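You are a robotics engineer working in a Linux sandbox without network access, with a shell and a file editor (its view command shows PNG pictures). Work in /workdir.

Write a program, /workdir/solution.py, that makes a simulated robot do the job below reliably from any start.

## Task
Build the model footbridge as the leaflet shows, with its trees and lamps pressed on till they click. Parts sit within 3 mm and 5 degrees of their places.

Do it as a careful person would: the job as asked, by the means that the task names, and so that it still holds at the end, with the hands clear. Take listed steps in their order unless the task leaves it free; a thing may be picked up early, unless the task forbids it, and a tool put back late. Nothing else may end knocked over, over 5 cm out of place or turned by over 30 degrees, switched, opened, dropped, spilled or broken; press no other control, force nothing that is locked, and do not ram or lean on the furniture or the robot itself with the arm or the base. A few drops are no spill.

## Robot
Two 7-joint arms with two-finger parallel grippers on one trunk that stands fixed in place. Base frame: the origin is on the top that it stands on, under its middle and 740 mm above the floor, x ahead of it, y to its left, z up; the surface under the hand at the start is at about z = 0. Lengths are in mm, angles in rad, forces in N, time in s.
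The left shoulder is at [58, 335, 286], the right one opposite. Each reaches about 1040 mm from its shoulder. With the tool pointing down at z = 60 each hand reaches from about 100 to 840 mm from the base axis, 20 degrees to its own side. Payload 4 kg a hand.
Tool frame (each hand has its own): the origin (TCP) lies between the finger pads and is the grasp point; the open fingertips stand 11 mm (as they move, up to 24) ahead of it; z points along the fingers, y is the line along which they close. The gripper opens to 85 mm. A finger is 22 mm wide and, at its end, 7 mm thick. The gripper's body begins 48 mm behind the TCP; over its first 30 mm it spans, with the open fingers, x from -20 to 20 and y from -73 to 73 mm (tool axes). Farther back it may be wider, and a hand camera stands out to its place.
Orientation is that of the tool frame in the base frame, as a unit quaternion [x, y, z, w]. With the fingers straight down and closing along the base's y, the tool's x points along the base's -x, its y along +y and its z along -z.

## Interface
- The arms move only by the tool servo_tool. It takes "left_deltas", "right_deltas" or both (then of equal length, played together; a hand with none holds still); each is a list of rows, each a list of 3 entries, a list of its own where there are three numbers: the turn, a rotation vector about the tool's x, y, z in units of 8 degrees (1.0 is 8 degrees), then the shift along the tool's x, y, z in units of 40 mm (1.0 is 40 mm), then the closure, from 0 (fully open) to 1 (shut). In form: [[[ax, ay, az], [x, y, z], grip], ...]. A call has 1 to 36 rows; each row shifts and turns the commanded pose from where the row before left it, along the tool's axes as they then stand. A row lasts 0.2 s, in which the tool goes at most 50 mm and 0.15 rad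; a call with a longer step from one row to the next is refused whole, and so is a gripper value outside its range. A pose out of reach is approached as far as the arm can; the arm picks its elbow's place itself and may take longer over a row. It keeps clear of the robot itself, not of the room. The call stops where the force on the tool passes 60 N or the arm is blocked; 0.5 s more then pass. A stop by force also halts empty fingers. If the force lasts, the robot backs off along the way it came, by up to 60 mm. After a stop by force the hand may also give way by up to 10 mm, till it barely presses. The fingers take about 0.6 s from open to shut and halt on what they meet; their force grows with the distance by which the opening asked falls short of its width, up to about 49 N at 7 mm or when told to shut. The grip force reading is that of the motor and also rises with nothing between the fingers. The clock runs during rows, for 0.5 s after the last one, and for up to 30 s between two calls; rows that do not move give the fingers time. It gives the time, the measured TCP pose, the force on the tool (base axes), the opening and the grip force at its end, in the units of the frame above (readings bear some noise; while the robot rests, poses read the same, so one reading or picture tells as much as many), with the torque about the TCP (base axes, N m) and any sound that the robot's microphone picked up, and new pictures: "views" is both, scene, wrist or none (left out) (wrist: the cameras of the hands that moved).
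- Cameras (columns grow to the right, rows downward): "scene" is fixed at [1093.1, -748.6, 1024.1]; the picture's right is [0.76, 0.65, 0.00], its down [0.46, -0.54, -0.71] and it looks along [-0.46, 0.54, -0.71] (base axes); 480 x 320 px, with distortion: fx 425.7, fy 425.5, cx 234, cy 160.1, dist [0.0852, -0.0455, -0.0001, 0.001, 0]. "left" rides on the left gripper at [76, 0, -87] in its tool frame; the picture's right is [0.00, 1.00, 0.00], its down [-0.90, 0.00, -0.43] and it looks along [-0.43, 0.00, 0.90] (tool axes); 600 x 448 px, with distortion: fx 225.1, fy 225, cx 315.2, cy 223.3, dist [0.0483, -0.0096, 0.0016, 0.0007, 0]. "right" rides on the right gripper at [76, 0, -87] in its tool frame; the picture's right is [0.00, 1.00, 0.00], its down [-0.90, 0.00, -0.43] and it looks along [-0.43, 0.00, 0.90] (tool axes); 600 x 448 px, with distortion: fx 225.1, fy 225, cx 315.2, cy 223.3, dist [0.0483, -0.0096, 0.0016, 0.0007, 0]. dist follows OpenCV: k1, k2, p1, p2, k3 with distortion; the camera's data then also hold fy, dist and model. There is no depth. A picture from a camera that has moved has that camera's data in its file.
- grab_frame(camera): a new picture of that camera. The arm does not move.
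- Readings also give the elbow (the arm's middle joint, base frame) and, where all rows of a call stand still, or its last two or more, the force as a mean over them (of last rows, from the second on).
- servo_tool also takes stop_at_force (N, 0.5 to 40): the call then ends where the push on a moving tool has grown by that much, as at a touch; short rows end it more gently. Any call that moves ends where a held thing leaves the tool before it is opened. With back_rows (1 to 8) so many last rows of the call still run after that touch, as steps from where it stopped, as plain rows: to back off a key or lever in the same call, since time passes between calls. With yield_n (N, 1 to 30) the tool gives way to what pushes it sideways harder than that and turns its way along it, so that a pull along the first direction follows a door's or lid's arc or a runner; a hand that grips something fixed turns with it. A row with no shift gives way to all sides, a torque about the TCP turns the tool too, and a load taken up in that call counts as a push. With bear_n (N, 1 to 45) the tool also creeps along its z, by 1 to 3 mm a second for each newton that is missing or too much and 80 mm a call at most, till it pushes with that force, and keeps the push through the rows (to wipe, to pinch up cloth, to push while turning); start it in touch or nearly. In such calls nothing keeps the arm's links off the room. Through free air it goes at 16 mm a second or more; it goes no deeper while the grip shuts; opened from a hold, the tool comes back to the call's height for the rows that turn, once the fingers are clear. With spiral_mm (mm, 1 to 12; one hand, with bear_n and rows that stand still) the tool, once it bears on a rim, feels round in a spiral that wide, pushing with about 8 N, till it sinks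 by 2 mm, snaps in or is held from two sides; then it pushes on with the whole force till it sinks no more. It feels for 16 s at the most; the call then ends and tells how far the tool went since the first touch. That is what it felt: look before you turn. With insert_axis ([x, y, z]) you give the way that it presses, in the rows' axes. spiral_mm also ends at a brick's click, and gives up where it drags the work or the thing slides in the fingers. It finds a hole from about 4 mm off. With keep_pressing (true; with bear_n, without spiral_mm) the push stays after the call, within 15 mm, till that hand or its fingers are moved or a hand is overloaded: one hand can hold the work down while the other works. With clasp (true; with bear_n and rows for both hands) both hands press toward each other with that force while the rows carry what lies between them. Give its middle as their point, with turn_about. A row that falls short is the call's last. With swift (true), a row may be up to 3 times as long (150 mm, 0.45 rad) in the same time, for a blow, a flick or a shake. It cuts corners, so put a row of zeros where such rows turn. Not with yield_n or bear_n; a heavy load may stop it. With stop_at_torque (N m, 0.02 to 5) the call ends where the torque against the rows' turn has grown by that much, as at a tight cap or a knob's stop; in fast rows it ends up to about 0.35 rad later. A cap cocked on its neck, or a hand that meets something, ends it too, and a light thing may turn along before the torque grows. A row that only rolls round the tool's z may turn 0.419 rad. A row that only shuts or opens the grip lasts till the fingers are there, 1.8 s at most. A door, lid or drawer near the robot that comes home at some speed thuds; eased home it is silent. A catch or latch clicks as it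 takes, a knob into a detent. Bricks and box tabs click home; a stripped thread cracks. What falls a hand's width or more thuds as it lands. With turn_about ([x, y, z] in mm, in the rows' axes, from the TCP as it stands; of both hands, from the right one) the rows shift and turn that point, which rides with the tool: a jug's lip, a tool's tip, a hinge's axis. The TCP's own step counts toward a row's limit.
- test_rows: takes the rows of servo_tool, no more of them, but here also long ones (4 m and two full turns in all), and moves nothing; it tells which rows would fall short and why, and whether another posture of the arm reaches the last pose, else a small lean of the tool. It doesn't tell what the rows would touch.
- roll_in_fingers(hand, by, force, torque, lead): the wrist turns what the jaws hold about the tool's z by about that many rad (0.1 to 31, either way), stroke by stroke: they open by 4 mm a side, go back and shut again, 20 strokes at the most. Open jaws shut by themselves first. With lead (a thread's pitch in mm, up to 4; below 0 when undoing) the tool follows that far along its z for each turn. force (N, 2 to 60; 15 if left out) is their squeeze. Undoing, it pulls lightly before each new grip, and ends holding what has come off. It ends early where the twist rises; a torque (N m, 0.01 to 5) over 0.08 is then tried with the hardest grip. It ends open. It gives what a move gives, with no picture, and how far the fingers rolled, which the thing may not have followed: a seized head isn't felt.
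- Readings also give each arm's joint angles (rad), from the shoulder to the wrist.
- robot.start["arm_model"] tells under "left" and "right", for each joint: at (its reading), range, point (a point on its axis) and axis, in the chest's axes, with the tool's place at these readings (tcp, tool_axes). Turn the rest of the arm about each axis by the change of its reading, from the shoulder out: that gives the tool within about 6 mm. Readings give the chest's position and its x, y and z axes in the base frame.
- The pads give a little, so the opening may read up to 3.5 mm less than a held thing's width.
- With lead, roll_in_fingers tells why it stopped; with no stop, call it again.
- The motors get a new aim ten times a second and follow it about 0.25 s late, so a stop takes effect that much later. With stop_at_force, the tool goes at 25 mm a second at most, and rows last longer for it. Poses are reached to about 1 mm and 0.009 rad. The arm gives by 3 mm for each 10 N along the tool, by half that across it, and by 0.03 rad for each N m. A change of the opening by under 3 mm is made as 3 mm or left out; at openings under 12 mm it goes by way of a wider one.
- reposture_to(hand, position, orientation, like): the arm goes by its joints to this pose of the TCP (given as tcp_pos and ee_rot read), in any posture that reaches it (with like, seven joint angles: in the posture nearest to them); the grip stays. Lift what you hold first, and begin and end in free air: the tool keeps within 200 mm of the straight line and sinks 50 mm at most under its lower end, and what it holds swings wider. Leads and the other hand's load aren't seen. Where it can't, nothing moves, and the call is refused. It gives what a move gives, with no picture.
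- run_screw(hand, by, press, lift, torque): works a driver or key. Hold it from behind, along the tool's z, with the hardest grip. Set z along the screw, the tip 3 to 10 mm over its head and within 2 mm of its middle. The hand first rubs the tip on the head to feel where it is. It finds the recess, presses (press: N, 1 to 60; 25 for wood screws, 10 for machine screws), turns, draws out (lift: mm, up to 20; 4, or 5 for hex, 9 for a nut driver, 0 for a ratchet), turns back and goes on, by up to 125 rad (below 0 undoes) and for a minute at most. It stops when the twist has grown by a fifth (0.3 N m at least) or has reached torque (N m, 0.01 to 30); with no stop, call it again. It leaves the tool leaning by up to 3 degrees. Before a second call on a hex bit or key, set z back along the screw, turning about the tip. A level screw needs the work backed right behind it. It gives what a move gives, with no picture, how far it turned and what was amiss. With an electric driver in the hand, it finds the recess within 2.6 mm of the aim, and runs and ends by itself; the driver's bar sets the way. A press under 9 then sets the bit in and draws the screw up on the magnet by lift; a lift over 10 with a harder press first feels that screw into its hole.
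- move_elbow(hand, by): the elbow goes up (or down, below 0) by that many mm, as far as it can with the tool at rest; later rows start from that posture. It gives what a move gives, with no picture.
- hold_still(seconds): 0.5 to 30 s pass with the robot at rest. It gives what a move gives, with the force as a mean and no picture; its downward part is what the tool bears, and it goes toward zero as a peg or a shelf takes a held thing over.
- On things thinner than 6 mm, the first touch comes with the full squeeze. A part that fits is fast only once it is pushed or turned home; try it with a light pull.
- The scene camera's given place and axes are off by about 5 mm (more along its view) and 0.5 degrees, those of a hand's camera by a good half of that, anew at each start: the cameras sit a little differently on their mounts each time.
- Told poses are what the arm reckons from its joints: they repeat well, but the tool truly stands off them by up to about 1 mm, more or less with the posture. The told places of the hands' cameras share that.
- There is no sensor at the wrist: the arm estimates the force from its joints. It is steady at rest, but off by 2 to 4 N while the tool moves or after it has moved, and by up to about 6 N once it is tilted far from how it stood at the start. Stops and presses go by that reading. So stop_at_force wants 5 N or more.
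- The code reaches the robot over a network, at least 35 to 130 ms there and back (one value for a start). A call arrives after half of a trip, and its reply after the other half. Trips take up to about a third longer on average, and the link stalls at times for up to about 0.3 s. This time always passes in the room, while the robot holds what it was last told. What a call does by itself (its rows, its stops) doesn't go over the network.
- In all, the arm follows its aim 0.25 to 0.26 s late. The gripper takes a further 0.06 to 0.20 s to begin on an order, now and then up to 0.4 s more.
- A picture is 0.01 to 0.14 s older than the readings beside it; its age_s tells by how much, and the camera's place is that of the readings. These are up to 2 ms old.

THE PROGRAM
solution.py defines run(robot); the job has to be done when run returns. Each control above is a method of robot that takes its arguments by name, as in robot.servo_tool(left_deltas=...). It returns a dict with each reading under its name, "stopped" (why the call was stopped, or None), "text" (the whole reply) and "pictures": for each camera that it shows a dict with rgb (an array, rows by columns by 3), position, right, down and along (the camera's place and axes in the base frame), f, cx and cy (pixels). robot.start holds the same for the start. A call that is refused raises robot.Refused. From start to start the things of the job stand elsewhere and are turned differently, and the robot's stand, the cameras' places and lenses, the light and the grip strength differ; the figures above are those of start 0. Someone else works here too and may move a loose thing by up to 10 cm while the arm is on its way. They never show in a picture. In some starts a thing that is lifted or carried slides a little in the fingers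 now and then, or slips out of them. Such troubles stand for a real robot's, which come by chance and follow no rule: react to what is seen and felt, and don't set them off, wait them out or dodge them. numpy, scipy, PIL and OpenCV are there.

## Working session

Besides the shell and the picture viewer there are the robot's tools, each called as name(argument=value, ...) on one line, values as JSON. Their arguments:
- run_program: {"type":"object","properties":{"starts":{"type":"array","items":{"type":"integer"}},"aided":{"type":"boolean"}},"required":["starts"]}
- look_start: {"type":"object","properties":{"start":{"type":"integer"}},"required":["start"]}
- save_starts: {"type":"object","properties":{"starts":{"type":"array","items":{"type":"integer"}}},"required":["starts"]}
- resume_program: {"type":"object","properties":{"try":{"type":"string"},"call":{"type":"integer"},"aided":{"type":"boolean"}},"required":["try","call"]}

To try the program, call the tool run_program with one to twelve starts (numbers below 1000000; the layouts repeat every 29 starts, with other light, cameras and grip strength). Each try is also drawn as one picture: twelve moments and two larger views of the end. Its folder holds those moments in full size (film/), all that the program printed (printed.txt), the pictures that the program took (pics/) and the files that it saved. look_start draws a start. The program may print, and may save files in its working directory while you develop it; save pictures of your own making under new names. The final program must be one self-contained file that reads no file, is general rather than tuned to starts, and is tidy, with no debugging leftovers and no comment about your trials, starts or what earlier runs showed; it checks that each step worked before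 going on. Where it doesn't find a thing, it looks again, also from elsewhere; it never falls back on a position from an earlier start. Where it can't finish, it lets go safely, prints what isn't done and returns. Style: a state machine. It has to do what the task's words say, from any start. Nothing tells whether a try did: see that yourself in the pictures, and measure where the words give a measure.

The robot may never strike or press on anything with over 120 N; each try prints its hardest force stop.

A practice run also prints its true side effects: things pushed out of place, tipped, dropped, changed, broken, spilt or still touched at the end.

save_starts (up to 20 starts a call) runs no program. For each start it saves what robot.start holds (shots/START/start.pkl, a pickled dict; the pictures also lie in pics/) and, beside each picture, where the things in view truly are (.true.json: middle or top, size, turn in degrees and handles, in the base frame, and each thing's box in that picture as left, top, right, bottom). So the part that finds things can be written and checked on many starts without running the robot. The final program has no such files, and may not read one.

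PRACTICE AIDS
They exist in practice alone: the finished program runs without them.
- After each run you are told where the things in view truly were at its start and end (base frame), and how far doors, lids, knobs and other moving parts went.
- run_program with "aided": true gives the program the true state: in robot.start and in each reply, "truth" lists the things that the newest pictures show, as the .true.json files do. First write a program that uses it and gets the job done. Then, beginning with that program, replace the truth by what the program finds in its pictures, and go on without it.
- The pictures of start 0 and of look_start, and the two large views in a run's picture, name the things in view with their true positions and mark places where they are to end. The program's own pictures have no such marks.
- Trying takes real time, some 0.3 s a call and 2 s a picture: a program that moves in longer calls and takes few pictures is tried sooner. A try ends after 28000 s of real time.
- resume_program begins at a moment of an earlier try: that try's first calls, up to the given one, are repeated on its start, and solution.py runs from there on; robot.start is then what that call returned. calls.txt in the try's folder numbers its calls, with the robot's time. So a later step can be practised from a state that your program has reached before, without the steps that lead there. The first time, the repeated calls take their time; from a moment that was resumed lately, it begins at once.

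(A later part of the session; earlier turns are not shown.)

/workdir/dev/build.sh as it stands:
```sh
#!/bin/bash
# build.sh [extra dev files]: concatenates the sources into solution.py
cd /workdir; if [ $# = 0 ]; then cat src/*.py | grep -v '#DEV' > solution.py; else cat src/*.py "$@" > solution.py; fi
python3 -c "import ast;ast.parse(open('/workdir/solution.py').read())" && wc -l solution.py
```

```bash
cd /workdir && cat src/g_job.py
```

```text
# ---------------------------------------------------------------- the job

# Stops of a hand's tour over its half of the bench: along the baseboard, away from the robot, height, camera side.
TOUR = ((40, 10, 120, 180), (330, -10, 175, 180), (430, 50, 175, -90), (310, 50, 175, -90), (200, 50, 175, -90),
        (60, 0, 120, -90), (70, 0, 120, 0), (150, -20, 175, 0), (340, 130, 175, 0))
MOST_SETBACKS, MOST_TOURS = 14, 6


class State(Enum):
    LOCATE = auto()
    SURVEY = auto()
    STEADY = auto()
    CHOOSE = auto()
    APPROACH = auto()
    GRASP = auto()
    CARRY = auto()
    ALIGN = auto()
    SEAT = auto()
    PRESS = auto()
    RELEASE = auto()
    CHECK = auto()
    SET_ASIDE = auto()
    SEARCH = auto()
    RESURVEY = auto()
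    INSPECT = auto()
    TRUE_UP = auto()
    FINISH = auto()
    DONE = auto()


class Builder:
    """The state machine. Each state is a method that does its work and gives the next state."""

    def __init__(self, robot):
        self.robot, self.world = robot, World()
        self.arms = [Arm(robot, hand) for hand in ("right", "left")]
        self.planner = Planner(self.world, self.arms)
        self.transfer = None
        self.setbacks = self.tours = self.inspections = 0

    def run(self):
        state = State.LOCATE
        while state is not State.DONE:
            state = getattr(self, state.name.lower())()

    # -------------------------------------------- helpers

    def setback(self, reason, state):
        """Goes on with a state after something has failed, unless too much has."""
        print("Setback:", reason)
        self.setbacks += 1
        return state if self.setbacks < MOST_SETBACKS else State.FINISH

    def lost(self, reason):
        self.world.forget(self.transfer.part)
        return self.setback(f"the {self.transfer.part.kind.name} {reason}", State.SEARCH)

    def has_slipped_out(self):
        job = self.transfer
        job.part.pose = job.arm.tool @ job.held
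        if job.arm.width > max(job.grasp.width - 8, 2.5):
            return False
        job.arm.grip(job.release)
        self.world.levels = [*self.world.levels[:4], GROUND]
        return True

    def drive(self, arm, end, opening, transfer=None, any_posture=False):
        """Takes the first route to a pose that the robot expects to manage; tells whether the hand got there."""
        paths = self.planner.routes(arm, None if any_posture else arm.joints, arm.aim, end, transfer, 400)
        path = next(filter(arm.can_run, itertools.islice(paths, 30 if any_posture else 4)), None)
        return bool(path) and arm.move(path, opening, rest=3)

    def park(self, arm):
        """Brings an empty hand home; only high over everything is its arm set right by the joints."""
        if apart(arm.tool, arm.home)[0] > 20 and not self.drive(arm, arm.home, OPEN):
            self.drive(arm, arm.home, OPEN, any_posture=True) or self.drive(arm, at_height(arm.aim, 300), OPEN, any_posture=True)
        if arm.tool[2, 3] > 290 and np.abs(arm.joints - arm.home_joints).max() > 0.35:
            arm.take_home_posture()
        return apart(arm.tool, arm.home)[0] <= 20

    def travel(self, arm, end, opening=None, transfer=None):
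        """Brings a hand to a pose over everything that is in the way, with the other hand parked."""
        if not all(self.park(other) for other in self.arms if other is not arm):
            return False
        if self.drive(arm, end, opening, transfer):
            return True
        return transfer is None and self.park(arm) and self.drive(arm, end, opening)

    def withdraw(self):
        """Opens the fingers round the part, and takes the hand back the way it came."""
        job = self.transfer
        job.arm.grip(job.release)
        job.arm.steer(job.arm.aim @ shift(0, 0, -job.grasp.standoff), step=12)

    def try_again(self, reason):
        """Lifts a part that didn't go home; after three tries it is gripped anew."""
        job = self.transfer
        job.tries += 1
        job.arm.steer(shift(0, 0, job.depth + 14 - job.offset(self.world)[1]) @ job.arm.aim, step=4)
        return self.setback(f"the {job.part.kind.name} {reason}", State.ALIGN if job.tries < 3 else State.SET_ASIDE)

    def nearest_arms(self, point):
        return sorted(self.arms, key=lambda arm: np.linalg.norm(arm.chain.shoulder - point))

    def look_at(self, arm, point, side, distance):
        """A list of the view of a point, which is empty if the hand can't get there."""
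        pose = self.planner.viewpoint(arm, point, side, distance)
        return [arm.view()] if pose is not None and self.travel(arm, pose, OPEN) else []

    def pinch(self, point, width, way):
        """Closes a hand across the baseboard with its fingertips at a point of it, draws that along a vector and lets go.

        Gives a list of the view from there afterward, which is empty if no hand can get there.
        """
        world, hand = self.world, gripper_shape(width + 16, True)
        for arm, side in itertools.product(self.nearest_arms(carry(world.baseboard, point)), (0, 180)):
            over = tool_pose(point + (fingertip(width) + 30) * Z, side)
            if (gap(hand, shift(0, 0, -30) @ world.baseboard @ over, world.things(), 3) > 2
                    and self.travel(arm, world.baseboard @ over, width + 16) and world.track_baseboard([arm.view()])):
                arm.steer(world.baseboard @ over)
                if not arm.feel(-30 * Z, 7, 4):
                    arm.grip(width - 3)
                    start = arm.tool
                    arm.feel(way, 12, 3)
                    arm.grip(width + 16)
                    world.move_baseboard(shift((arm.tool - start)[:3, 3]) @ world.baseboard)
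                arm.steer(shift(0, 0, 90) @ arm.aim)
                return [arm.view()]
        return []

    def tour(self, arm):
        """Views of an arm's half of the bench; each further tour stops at other points."""
        bench, stray = facing_robot(self.world.baseboard), min(self.tours, 3) * np.array([25, 25, 0, 20])
        stops = TOUR + self.world.random.uniform(-1, 1, np.shape(TOUR)) * stray
        return [view for along, away, distance, side in stops
                for view in self.look_at(arm, carry(bench, (along * arm.side, -away, 0)),
                                         heading(-bench[:3, 1]) + side * arm.side, distance)]

    # -------------------------------------------- states that look

    def locate(self):
        """Finds the baseboard roughly, from where the hands stand and with the fixed camera."""
        scene = self.robot.grab_frame(camera="scene")["pictures"]["scene"]
        views = [arm.view() for arm in self.arms] + [View(scene, Mount(scene))]
        self.world.baseboard = find_flat(BASEBOARD, views, self.world.random, GROUND - 14)
        for arm in self.arms[::-1]:
            arm.take_home_posture()
        return State.SURVEY if self.world.baseboard is not None else self.setback("no baseboard in sight", State.LOCATE)

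    def survey(self):
        """Each hand tours its half of the bench; its views set its camera right and show where the things are."""
        world, views = self.world, []
        for arm in self.arms:
            seen = self.tour(arm)
            if len(seen) < 4 or not world.calibrate(seen):
                self.tours += 1
                return self.setback("the baseboard isn't where it seemed", State.LOCATE)
            views += seen
        self.tours += 1
        if not world.find_bench(views):
            return self.setback("the bench wasn't made out", State.SURVEY)
        self.planner.fence_in()
        world.find_missing(views)
        return State.STEADY

    def search(self):
        """Looks from all sides at the points where parts were lost."""
        world, views = self.world, []
        while world.traces:
            point = world.traces.pop()
            views += [view for side in (180, 90, 0, -90) for view in self.look_at(self.nearest_arms(point)[0], point, side, 150)]
        world.review(views)
        world.find_missing(views)
        return State.CHOOSE

    def resurvey(self):
        """Tours the whole bench again."""
        world = self.world
        if self.tours >= MOST_TOURS:
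            return State.FINISH
        views = [view for arm in self.arms for view in self.tour(arm)]
        self.tours += 1
        if not (world.track_baseboard(views) or world.refind_baseboard(views)):
            return self.setback("the baseboard is lost", State.RESURVEY)
        world.review(views)
        world.find_missing(views)
        world.traces.clear()
        return State.CHOOSE

    def inspect(self):
        """Looks the finished model over; a part that has left its place is put back."""
        world, views = self.world, []
        self.inspections += 1
        for end in (1, -1):
            point = carry(world.baseboard, (125 * end, 0, 60))
            views += [view for side in (-90, 0, 90) for view in self.look_at(
                self.nearest_arms(point)[0], point, heading(end * world.baseboard[:3, 0]) + side, 110)]
        if not (world.track_baseboard(views) or world.refind_baseboard(views)):
            return self.setback("the baseboard is lost", State.RESURVEY)
        views = world.anchored(views)
        if world.sway(views) > 2 and self.inspections < 3:
            return State.TRUE_UP
        for part in world.built()[::-1]:
            support = world.refit(part, views, 2, 1.5)
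            if support is None or part.place.has_clicked or any(place.part for place in world.borne_by(part.place)):
                continue
            if support < 0.25:
                world.forget(part)
            elif not world.sits_in(part, part.place):
                world.take_out(part)
        return State.CHOOSE if world.open_places() and self.inspections < 4 else State.FINISH

    # -------------------------------------------- states that set the model right

    def steady(self):
        """Draws a baseboard that hangs over the project board's rim back onto it, by the pegs of a pier."""
        world = self.world
        for end in (1, -1):
            way = world.way_onto_board()
            views = self.pinch((105 * end, 0, 2.5), 40, way) if np.linalg.norm(way) > 8 else []
            if views and not (world.track_baseboard(views, (10, 6, 4, 3, 2, 2)) or world.refind_baseboard(views)):
                return self.setback("the baseboard is lost", State.RESURVEY)
        return State.CHOOSE

    def true_up(self):
        """Stands leaning trusses upright, by closing the fingers on the middle cross beam where it belongs."""
        self.pinch((0, 0, 118), 58, 0 * Z)
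        return State.INSPECT

    # -------------------------------------------- states that move a part

    def choose(self):
        world, places = self.world, self.world.open_places()
        if world.traces:
            return State.SEARCH
        if not places:
            return State.INSPECT
        kind = places[0].kind
        self.transfer = self.planner.next_transfer(places)
        if self.transfer is None and self.setbacks % 2:
            self.transfer = self.planner.making_way(world.loose(kind))
        if self.transfer:
            return State.APPROACH
        for part in world.loose(kind):
            world.forget(part)
        return self.setback(f"no {kind.name} is to be had", State.SEARCH if world.traces else State.RESURVEY)

    def approach(self):
        """Brings the open hand before the part, and measures it from there."""
        world, job = self.world, self.transfer
        arm, part = job.arm, job.part
        if not self.travel(arm, job.before(), max(job.opening, 60)):
            self.planner.shun(arm, part.pose @ inverse(job.held))
            return self.setback(f"the {part.kind.name} wasn't reached", State.CHOOSE)
        views, screens = [arm.view()], world.screens(part)
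        starts = [shift(aside * arm.tool[:3, 1]) @ part.pose for aside in (0, -2, 2)]
        fits = [settle(part.kind, views, start, [TABLE_TOP, BOARD_TOP, GROUND], screens) for start in starts]
        pose = best_borne_out(views, part.kind.shape, fits, screens)
        if edge_support(views, part.kind.shape, pose, screens)[0] < 0.38:
            return self.lost("isn't where it was")
        distance, angle = part.kind.mismatch(pose, part.pose)
        part.pose = pose
        world.review(views, part)
        if world.traces or distance > 5 or angle > 8:
            return self.setback("things have moved", State.CHOOSE)
        return State.GRASP

    def grasp(self):
        """Moves in on the part, grips it, looks how it sits, and lifts it."""
        job = self.transfer
        arm, part, shape, screens = job.arm, job.part, job.part.kind.shape, self.world.screens(job.part)
        tool = part.pose @ inverse(job.held)
        arm.steer(job.before(), job.opening)
        if arm.feel((tool - arm.aim)[:3, 3], 8, 4) and apart(arm.tool, tool)[0] > 2.5:
            arm.steer(job.before(), step=12)
            self.planner.shun(arm, tool)
            return self.lost("was not free to be taken")
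        arm.move([], job.grasp.width + 3.5, rest=1)
        arm.grip(0)
        view = arm.view()
        job.held = fit_hold(view, shape, inverse(arm.tool) @ part.pose, screens)
        if abs(arm.width - job.grasp.width) > 4.5 or hold_support(view, shape, job.held, screens) < 0.3:
            self.withdraw()
            self.planner.shun(arm, tool)
            return self.lost("was missed")
        job.marks = Marks(view, shape, job.held, screens)
        arm.move(sweep(arm.aim, shift(0, 0, 21) @ arm.aim, step=5))
        return self.lost("slipped out") if self.has_slipped_out() else State.CARRY

    def carry(self):
        job = self.transfer
        arrived = self.travel(job.arm, job.hover(self.world), transfer=job)
        if self.has_slipped_out():
            return self.lost("slipped out")
        if not arrived:
            self.planner.shun(job.arm, job.hover(self.world, -job.depth))
            return self.setback("the way was blocked", State.SET_ASIDE)
        return State.ALIGN

    def align(self):
        """Measures the held part and its place in one picture, and brings the one over the other."""
        world, job = self.world, self.transfer
        arm, part, view, screens = job.arm, job.part, job.arm.view(), world.screens(job.part)
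        job.held, has_slid = job.marks.follow(view, job.held, screens, world.random)
        if self.has_slipped_out():
            return self.lost("slipped out")
        if job.place and hold_support(view, part.kind.shape, job.held, screens) < 0.3:
            return self.setback(f"the {part.kind.name} can't be made out in the hand", State.SET_ASIDE)
        if job.place and not world.track_baseboard([view]):
            arm.steer(shift(0, 0, 90) @ arm.aim)
            part.pose = arm.tool @ job.held
            found = world.refind_baseboard([arm.view()])
            return self.setback("the baseboard has moved", State.CARRY if found else State.SET_ASIDE)
        for holder in dict(job.place.holds if job.place else ()):
            world.refit(holder.part, [view], (0.4, 0.02, 0.2), (0.1, 0.4, 0.05))
        if has_slid:
            grasp = Grasp(part.kind, job.held, job.grasp.width, 0, True)
            fits = not job.place or self.planner.visit(arm, part, job.goal(world), grasp, RELEASES)
            return self.setback(f"the {part.kind.name} slid in the fingers", State.CARRY if fits else State.SET_ASIDE)
        arm.steer(job.hover(world, 3))
        return State.SEAT

    def seat(self):
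        """Lowers the part till it bears; on a rim it is lifted and tried again, then with a feel for the hole."""
        world, job = self.world, self.transfer
        arm, rim = job.arm, job.depth - 3.5
        arm.sounds = ""
        arm.feel(-(job.depth + 12) * Z, 7, 1.5)
        if self.has_slipped_out():
            return self.lost("slipped out")
        if not job.place:
            return State.RELEASE
        if job.offset(world)[1] > rim and job.tries > 0:
            arm.bear(10, spiral_mm=2 + job.tries)
        height = job.offset(world)[1]
        if job.place.needs_click and (height < 3.3 or arm.heard_click):
            return State.PRESS
        if not job.place.needs_click and height < rim:
            if height > 1.8:
                arm.feel(-(height + 8) * Z, 18, 1.0)
            if job.offset(world)[1] < 1.8 or job.tries > 0:
                return State.RELEASE
        return self.try_again("stood on a rim")

    def press(self):
        """Presses a tree or a lamp on, harder each time, till it clicks or gives way in the fingers."""
        job = self.transfer
        arm, start = job.arm, job.arm.tool
        for force in (20, 30, 40, 45):
            if arm.heard_click or apart(arm.tool, start)[0] > 4:
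                break
            if force < 45:
                arm.feel(-(4 + 0.45 * force) * Z, force, 1.0)
            else:
                arm.bear(force)
        job.place.has_clicked = arm.heard_click
        return State.RELEASE if job.place.has_clicked else self.try_again("didn't click")

    def release(self):
        job = self.transfer
        job.part.pose = job.arm.tool @ job.held
        self.withdraw()
        job.arm.grip(max(job.release, 60))
        return State.CHECK

    def check(self):
        """Looks whether the part stays where it was let go; one that is to carry others is measured from two sides."""
        world, job = self.world, self.transfer
        arm, part, place, views = job.arm, job.part, job.place, [job.arm.view()]
        if place and not world.track_baseboard(views):
            world.refind_baseboard(views)
        part.pose = job.goal(world)
        if place and world.borne_by(place):
            side = attitude(arm.tool)[1]
            for swing in sorted((-90, 90), key=lambda swing: abs(arm.joints[6] - np.radians(swing))):
                views += world.anchored(self.look_at(arm, part.middle, side + swing, 90)) if len(views) < 2 else []
            for holder in dict(place.holds):
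                world.refit(holder.part, views, (0.4, 0.1, 0.3), (0.6, 0.5, 0.2))
        support = world.refit(part, views, (2, 1, 2), (1.5, 1.5, 0.7)) or 0
        if not (place and place.has_clicked):
            if support < 0.35:
                return self.lost("didn't stay")
            if place and not world.sits_in(part, place):
                return self.setback(f"the {part.kind.name} isn't home", State.CHOOSE)
        if place:
            world.build_in(part, place)
            self.setbacks = 0
        return State.CHOOSE

    def set_aside(self):
        """Takes the held part to a free spot, so that it can be gripped anew."""
        job = self.transfer
        job.part.pose = job.arm.tool @ job.held
        aside = self.planner.putting_down(job)
        if aside:
            self.transfer = aside
            return State.CARRY
        job.arm.feel(-400 * Z, 7, 4)
        job.place, job.end = None, job.arm.tool @ job.held
        return State.RELEASE

    def finish(self):
        """Sets down what a hand still holds, takes both hands away, and tells how far the job got."""
        for arm in self.arms:
            if arm.opening == 0:
                arm.feel(-400 * Z, 7, 4)
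                self.withdraw()
            self.park(arm)
        undone = [place.kind.name for place in self.world.places if not place.is_done]
        print("Not in place: " + ", ".join(undone) if undone else "The footbridge is built.")
        return State.DONE


def run(robot):
    Builder(robot).run()
```

```bash
cd /workdir && cat dev/x11.py && cat dev/p4.py && cat dev/p5.py && cat dev/r1.py && cat dev/lg.sh && ls runs | tail -50
```

```text
def run(robot):
    b=Builder(robot); B[0]=b; w=b.world; KIND={k.name:k for k in (PIER,DECK,STAIR,TRUSS,BEAM,TREE,LAMP)}
    ws=pickle.load(open('/workdir/runs/010_start11/snaps.pkl','rb'))['snaps'][22]['world']
    w.baseboard,w.board,w.leaflet,w.extent=ws['baseboard'],ws['board'],ws['leaflet'],ws['extent']
    w.parts=[Part(KIND[k],p) for k,p,pl in ws['parts'] if k!='pier']; pl=b.planner; pl.fence_in()
    for a in b.arms[::-1]: a.take_home_posture()
    p=min(w.loose(STAIR),key=lambda p:p.middle[0]); seen=set()
    for arm in b.arms:
        for g in grasps(STAIR,p.pose):
            tool=p.pose@inverse(g.held); key=(arm.hand,*tool[:3,:3].round(1).ravel())
            if key in seen or not pl.hand_room(p,p.pose,g,SPREADS): continue
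            seen.add(key); before=tool@shift(0,0,-g.standoff); res=[]
            for path in itertools.islice(pl.routes(arm,None,arm.home,before,None,300),6):
                poses=path[::-(len(path)//35+1)][::-1]+[tool]
                try: t=robot.test_rows(**{arm.hand+'_deltas':rows([arm.aim,*poses],OPEN)})['text']
                except robot.Refused: continue
                res.append('fall short' not in t)
            print(arm.hand,g.width,'cost %.0f'%g.cost,tool[:3,2].round(1),'cam %.0f'%attitude(tool)[1],sum(res),'of',len(res),file=LOG,flush=True)
            if res and not res[-1]: log('     ',t[-330:].replace('\n',' '))
exec(open('/workdir/dev/r1.py').read())
import collections
class FakeRobot:
    def __init__(s,n): s.start=pickle.load(open('/workdir/shots/%d/start.pkl'%(n%29 if n%29!=14 else 43),'rb'))
def setup(name,n):
    r=Run(name); w=r.world(n); arms=[Arm(FakeRobot(int(name.split('start')[1])),h) for h in('right','left')]
    for a in arms: a.aim=a.tool=a.home; a.joints=a.chain.solve(a.home_joints,a.home)
    pl=Planner(w,arms); pl.fence_in(); return r,w,arms,pl
def why(pl,arm,part,pose,g,spreads):
    w=pl.world; tool=pose@inverse(g.held); j=arm.posture_at(tool)
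    if j is None: return 'ik'
    shut=gripper_shape(g.width,True)
    if gap(shut,tool,w.floors(),2)<1.2: return 'floor'
    for q in w.parts:
        if q is not part and gap(shut,tool,[(q.kind.shape,q.pose)],3)<2: return q.kind.name
    if gap(shut,tool,w.things(part),3)<2: return 'leaflet/robot'
    if not pl.hand_room(part,pose,g,spreads): return 'spread'
    if not pl.visit(arm,part,pose,g,spreads): return 'follow'
    return 'ok'
def report(pl,part):
    part.pose=squared(part.kind,part.pose,Y); print(part.kind.name,part.middle.round(),'axis',part.pose[:3,2].round(2))
    for arm,_ in pl.arms_for(part.middle):
        C=collections.defaultdict(collections.Counter)
        for g in grasps(part.kind,part.pose):
            C[(g.width,round(heading((inverse(g.held)[:3,2]@np.array([-Z,X+Y,Z]).T))))][why(pl,arm,part,part.pose,g,SPREADS)]+=1
        print('  ',arm.hand,' '.join('%s:%s'%(k,'OK' if c['ok'] else '/'.join(x for x in c if c[x])) for k,c in sorted(C.items())))
def tshow(j,w):
    if not j: return 'None'
    tool=j.part.pose@inverse(j.held); end=j.goal(w)@inverse(j.held)
    return '%s %s %s %s cost %.0f width %d open %.0f/%.0f lean %.0f/%.0f tcp %s'%(j.part.kind.name,j.part.middle.round(),j.arm.hand,'seat' if j.place else eshow(j.end),j.cost,j.grasp.width,j.opening,j.release,lean(tool),lean(end),inverse(j.held)[:3,3].round())
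if A2 and ':' in A2[0]:
  for a in A2:
    name,n=a.split(':'); r,w,arms,pl=setup(name,int(n)); places=w.open_places()
    for p in w.loose(places[0].kind): report(pl,p)
    t0=time.time(); print(tshow(pl.next_transfer(places),w),'%.0fs'%(time.time()-t0))
# p5.py run[:view]: simulates the plan from the first approach (or a given view) of a run
import sys; ARGS=sys.argv[1:]; sys.argv=sys.argv[:1]
exec(open('/workdir/dev/p4.py').read())
src=open('/workdir/dev/p1.py').read(); exec(src[src.index('def go('):src.index('if A2:')])
for a in ARGS:
    name,n=(a.split(':')+[None])[:2]; r=Run(name)
    n=int(n) if n else next(i for i,s in enumerate(r.snaps) if s['state']=='approach')
    simulate(int(name.split('start')[1]),r.world(n))
import sys; A2=sys.argv[1:]; sys.argv=sys.argv[:1]
exec(open('/workdir/dev/meas.py').read())
KIND={k.name:k for k in (PIER,DECK,STAIR,TRUSS,BEAM,TREE,LAMP)}
class Run:
    def __init__(s,d):
        s.d=d if '/' in d else '/workdir/runs/'+d; D=pickle.load(open(s.d+'/snaps.pkl','rb')); s.snaps=D['snaps']; s.end=D['end']; s.start=D['start']
    def mounts(s,ws):
        M={}
        for h,(e,hue) in ws['mounts'].items():
            f=[x for x in s.snaps if x['hand']==h][0]; M[h]=Mount(f['pic'],f['tool']); M[h].error=e.copy(); M[h].board_hue=hue
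        return M
    def view(s,n,M=None):
        e=s.snaps[n]; M=M or s.mounts(s.end); pic=dict(e['pic']); pic['rgb']=cv2.imread(s.d+'/v%03d.png'%n)[:,:,::-1].copy()
        v=View(pic,M[e['hand']],e['tool'],e['width']); v.name='%d %s'%(n,e['state']); v.hand=e['hand']; v.state=e['state']; v.job=e['world']['job']; return v
    def world(s,n=None):
        ws=s.end if n is None or n>=len(s.snaps) else s.snaps[n]['world']; w=World(); w.baseboard,w.board,w.leaflet,w.extent=ws['baseboard'],ws['board'],ws['leaflet'],ws['extent']
        for k,p,pl in ws['parts']:
            w.parts.append(Part(KIND[k],p))
            if pl is not None: w.parts[-1].place=w.places[pl]; w.places[pl].part=w.parts[-1]
        return w
def eshow(T): return '%s e%s'%(T[:3,3].round(2),np.degrees(Rotation.from_matrix(T[:3,:3]).as_euler('xyz')).round(2))
def pshow(T): return '%s r%s'%(T[:3,3].round(2),np.degrees(rotvec(T)).round(2))
#!/bin/bash
# lg.sh run pattern before after [nth]: log lines round the nth match
f=$(ls -d /workdir/runs/$1*/ | head -1)log.txt; [ -d /workdir/runs/$1 ] && f=/workdir/runs/$1/log.txt; n=$(grep -n "$2" $f | sed -n "${5:-1}p" | cut -d: -f1); a=$((n-$3)); [ $a -lt 1 ] && a=1
sed -n "${a},$((n+$4))p" $f | grep -v "^  view\|^  cpu" | sed 's/\[ */[/g; s/ *\]/]/g; s/  */ /g; s/\. / /g; s/\.\]/]/g; s/stopped in row \([0-9]*\) ([a-z]* hand)/row\1/; s/support/s/' | cut -c1-200
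005_start17
006_start1
006_start10
006_start18
006_start20
006_start22
006_start23
006_start24
006_start25
006_start26
006_start8
007_start0
008_start1
009_start0
009_start1
009_start8
010_start0
010_start11
010_start18
010_start2
010_start25
010_start3
011_start1
011_start10
011_start17
011_start2
011_start3
011_start8
012_start20
012_start22
012_start23
012_start24
012_start26
012_start4
012_start5
012_start6
012_start7
012_start9
013_start12
013_start13
013_start15
013_start16
013_start19
013_start27
013_start28
013_start33
013_start43
013_start49
014_start11
015_start11
```

```bash
cd /workdir && cat dev/v1.py dev/s7.py dev/s9.py dev/r2.py; nproc; free -g
```

```text
exec(open('/workdir/dev/r1.py').read())
r=Run(A2[0]); size=int(A2[1]); ims=[]
for n in map(int,A2[2:]):
    im=cv2.resize(r.view(n).rgb,(size,size*448//600),interpolation=cv2.INTER_AREA); cv2.putText(im,str(n),(3,14),0,0.5,(255,0,255),1); ims.append(im)
tile(ims,1800//size)
# s7.py run kind [views a-b]: lists the sightings of a kind
import sys; ARGS=sys.argv[1:]; sys.argv=sys.argv[:1]
exec(open('/workdir/dev/s6.py').read())
r=Run(ARGS[0]); kind=[k for n,k in KIND.items() if ARGS[1] in n][0]
if len(ARGS)>2:
    a,b=map(int,ARGS[2].split('-')); M=r.mounts(r.end); vs=[r.view(n,M) for n in range(a,b+1)]; w=r.world(b); w.levels=w.levels+[GROUND]
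else:
    w,vs=first_survey(r); w=r.world(20); w.parts=[p for p in w.parts if p.kind is not kind]
old=Sighting.__init__; ALL=[]
def new(s,kind,palette,pose,levels,screens,obstacles):
    old(s,kind,palette,pose,levels,screens,obstacles); ALL.append(s)
    print(' guess',carry(pose,kind.shape.middle).round(),pose[:3,2].round(2),'->',carry(s.pose,kind.shape.middle).round(),s.pose[:3,2].round(2),'s%.2f c%.2f m%.1f'%(s.support,s.colour,s.merit),s.is_sound,'overlaps',[(i,round(o,1)) for i,ob in enumerate(obstacles) for o in [overlap(kind.shape,s.pose,[ob])] if o>1],len(obstacles))
Sighting.__init__=new
for i in range(w.missing(kind)):
    seen=find_part(kind,vs,w.random,w.levels,w.screens(),w.obstacles(),w.blanks(vs)); print('found',seen and eshow(seen.pose))
    if seen: w.parts.append(Part(kind,seen.pose))
best=sorted(ALL,key=lambda s:-s.merit)[0]
near=nearest_views(vs,carry(best.pose,kind.shape.middle),w.screens())
ims=[]
for v in near[:4]:
    c=v.project(carry(best.pose,kind.shape.middle)[None])[0][0]
    ims.append(overlay(v,[(kind.shape,best.pose),(LEAFLET.shape,w.leaflet),(BOARD.shape,w.board)],420,box=(*c,60+kind.shape.radius/2)))
tile(ims,4)
# s9.py runs: survey again offline, then simulate the plan
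import sys; RUNS=sys.argv[1:]; sys.argv=sys.argv[:1]
exec(open('/workdir/dev/s6.py').read()); exec(open('/workdir/dev/p5.py').read())
for name in RUNS:
    r=Run(name); w,vs=first_survey(r); w.find_bench(vs); w.find_missing(vs)
    print(name,'missing',[k.name for k in KIND.values() if w.missing(k)],'weakest',sorted((round(p.seen.support,2),p.kind.name) for p in w.parts)[:2]); simulate(int(name.split('start')[1]),w)
exec(open('/workdir/dev/r1.py').read())
# r2.py run size n n n ... : the held (or target) part and the parts near it, as known after each view
r=Run(A2[0]); size=int(A2[1]); ims=[]
for a in A2[2:]:
    n=int(a.rstrip('f')); v=r.view(n); w=r.world(n+1); j=v.job; j2=(r.snaps[n+1]['world'] if n+1<len(r.snaps) else r.end)['job']
    if a.endswith('f') or not j:
        ims.append(overlay(v,[(p.kind.shape,p.pose) for p in w.parts]+[(BASEBOARD.shape,w.baseboard)],size,box=(300,224,300))); continue
    k=KIND[j['kind']]
    pose=v.tool@j2['held'] if v.state=='align' else (r.world(n).parts[j['index']].pose if v.state=='approach' or j['index']>=len(w.parts) else w.parts[j['index']].pose)
    u=visible_edges(v,k.shape,pose)[1]
    if len(u)==0: u=np.array([[0,0],[600,448]])
    c=(u.min(0)+u.max(0))/2; rad=(u.max(0)-u.min(0)).max()/2+18
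    others=[(p.kind.shape,p.pose) for i,p in enumerate(w.parts) if i!=j['index']]+[(BASEBOARD.shape,w.baseboard)]
    im=overlay(v,[(k.shape,pose)],size,box=(*c,rad),gain=1.1)
    sc=size/(2*rad)
    for s,T in others:
        for p in (visible_edges(v,s,T,[(k.shape,pose)])[1]-c)*sc+size/2:
            if abs(p).max()<5000: cv2.circle(im,tuple(np.round(p*16).astype(int)),12,(255,0,255),-1,cv2.LINE_AA,4)
    ims.append(im)
tile(ims,min(len(ims),1800//size))
2
               total        used        free      shared  buff/cache   available
Mem:               3           0           3           0           0           3
Swap:              0           0           0
```

```bash
cd /workdir && dev/build.sh dev/hooks.py && cp -r src /tmp/src_016
```

```text
2263 solution.py
```

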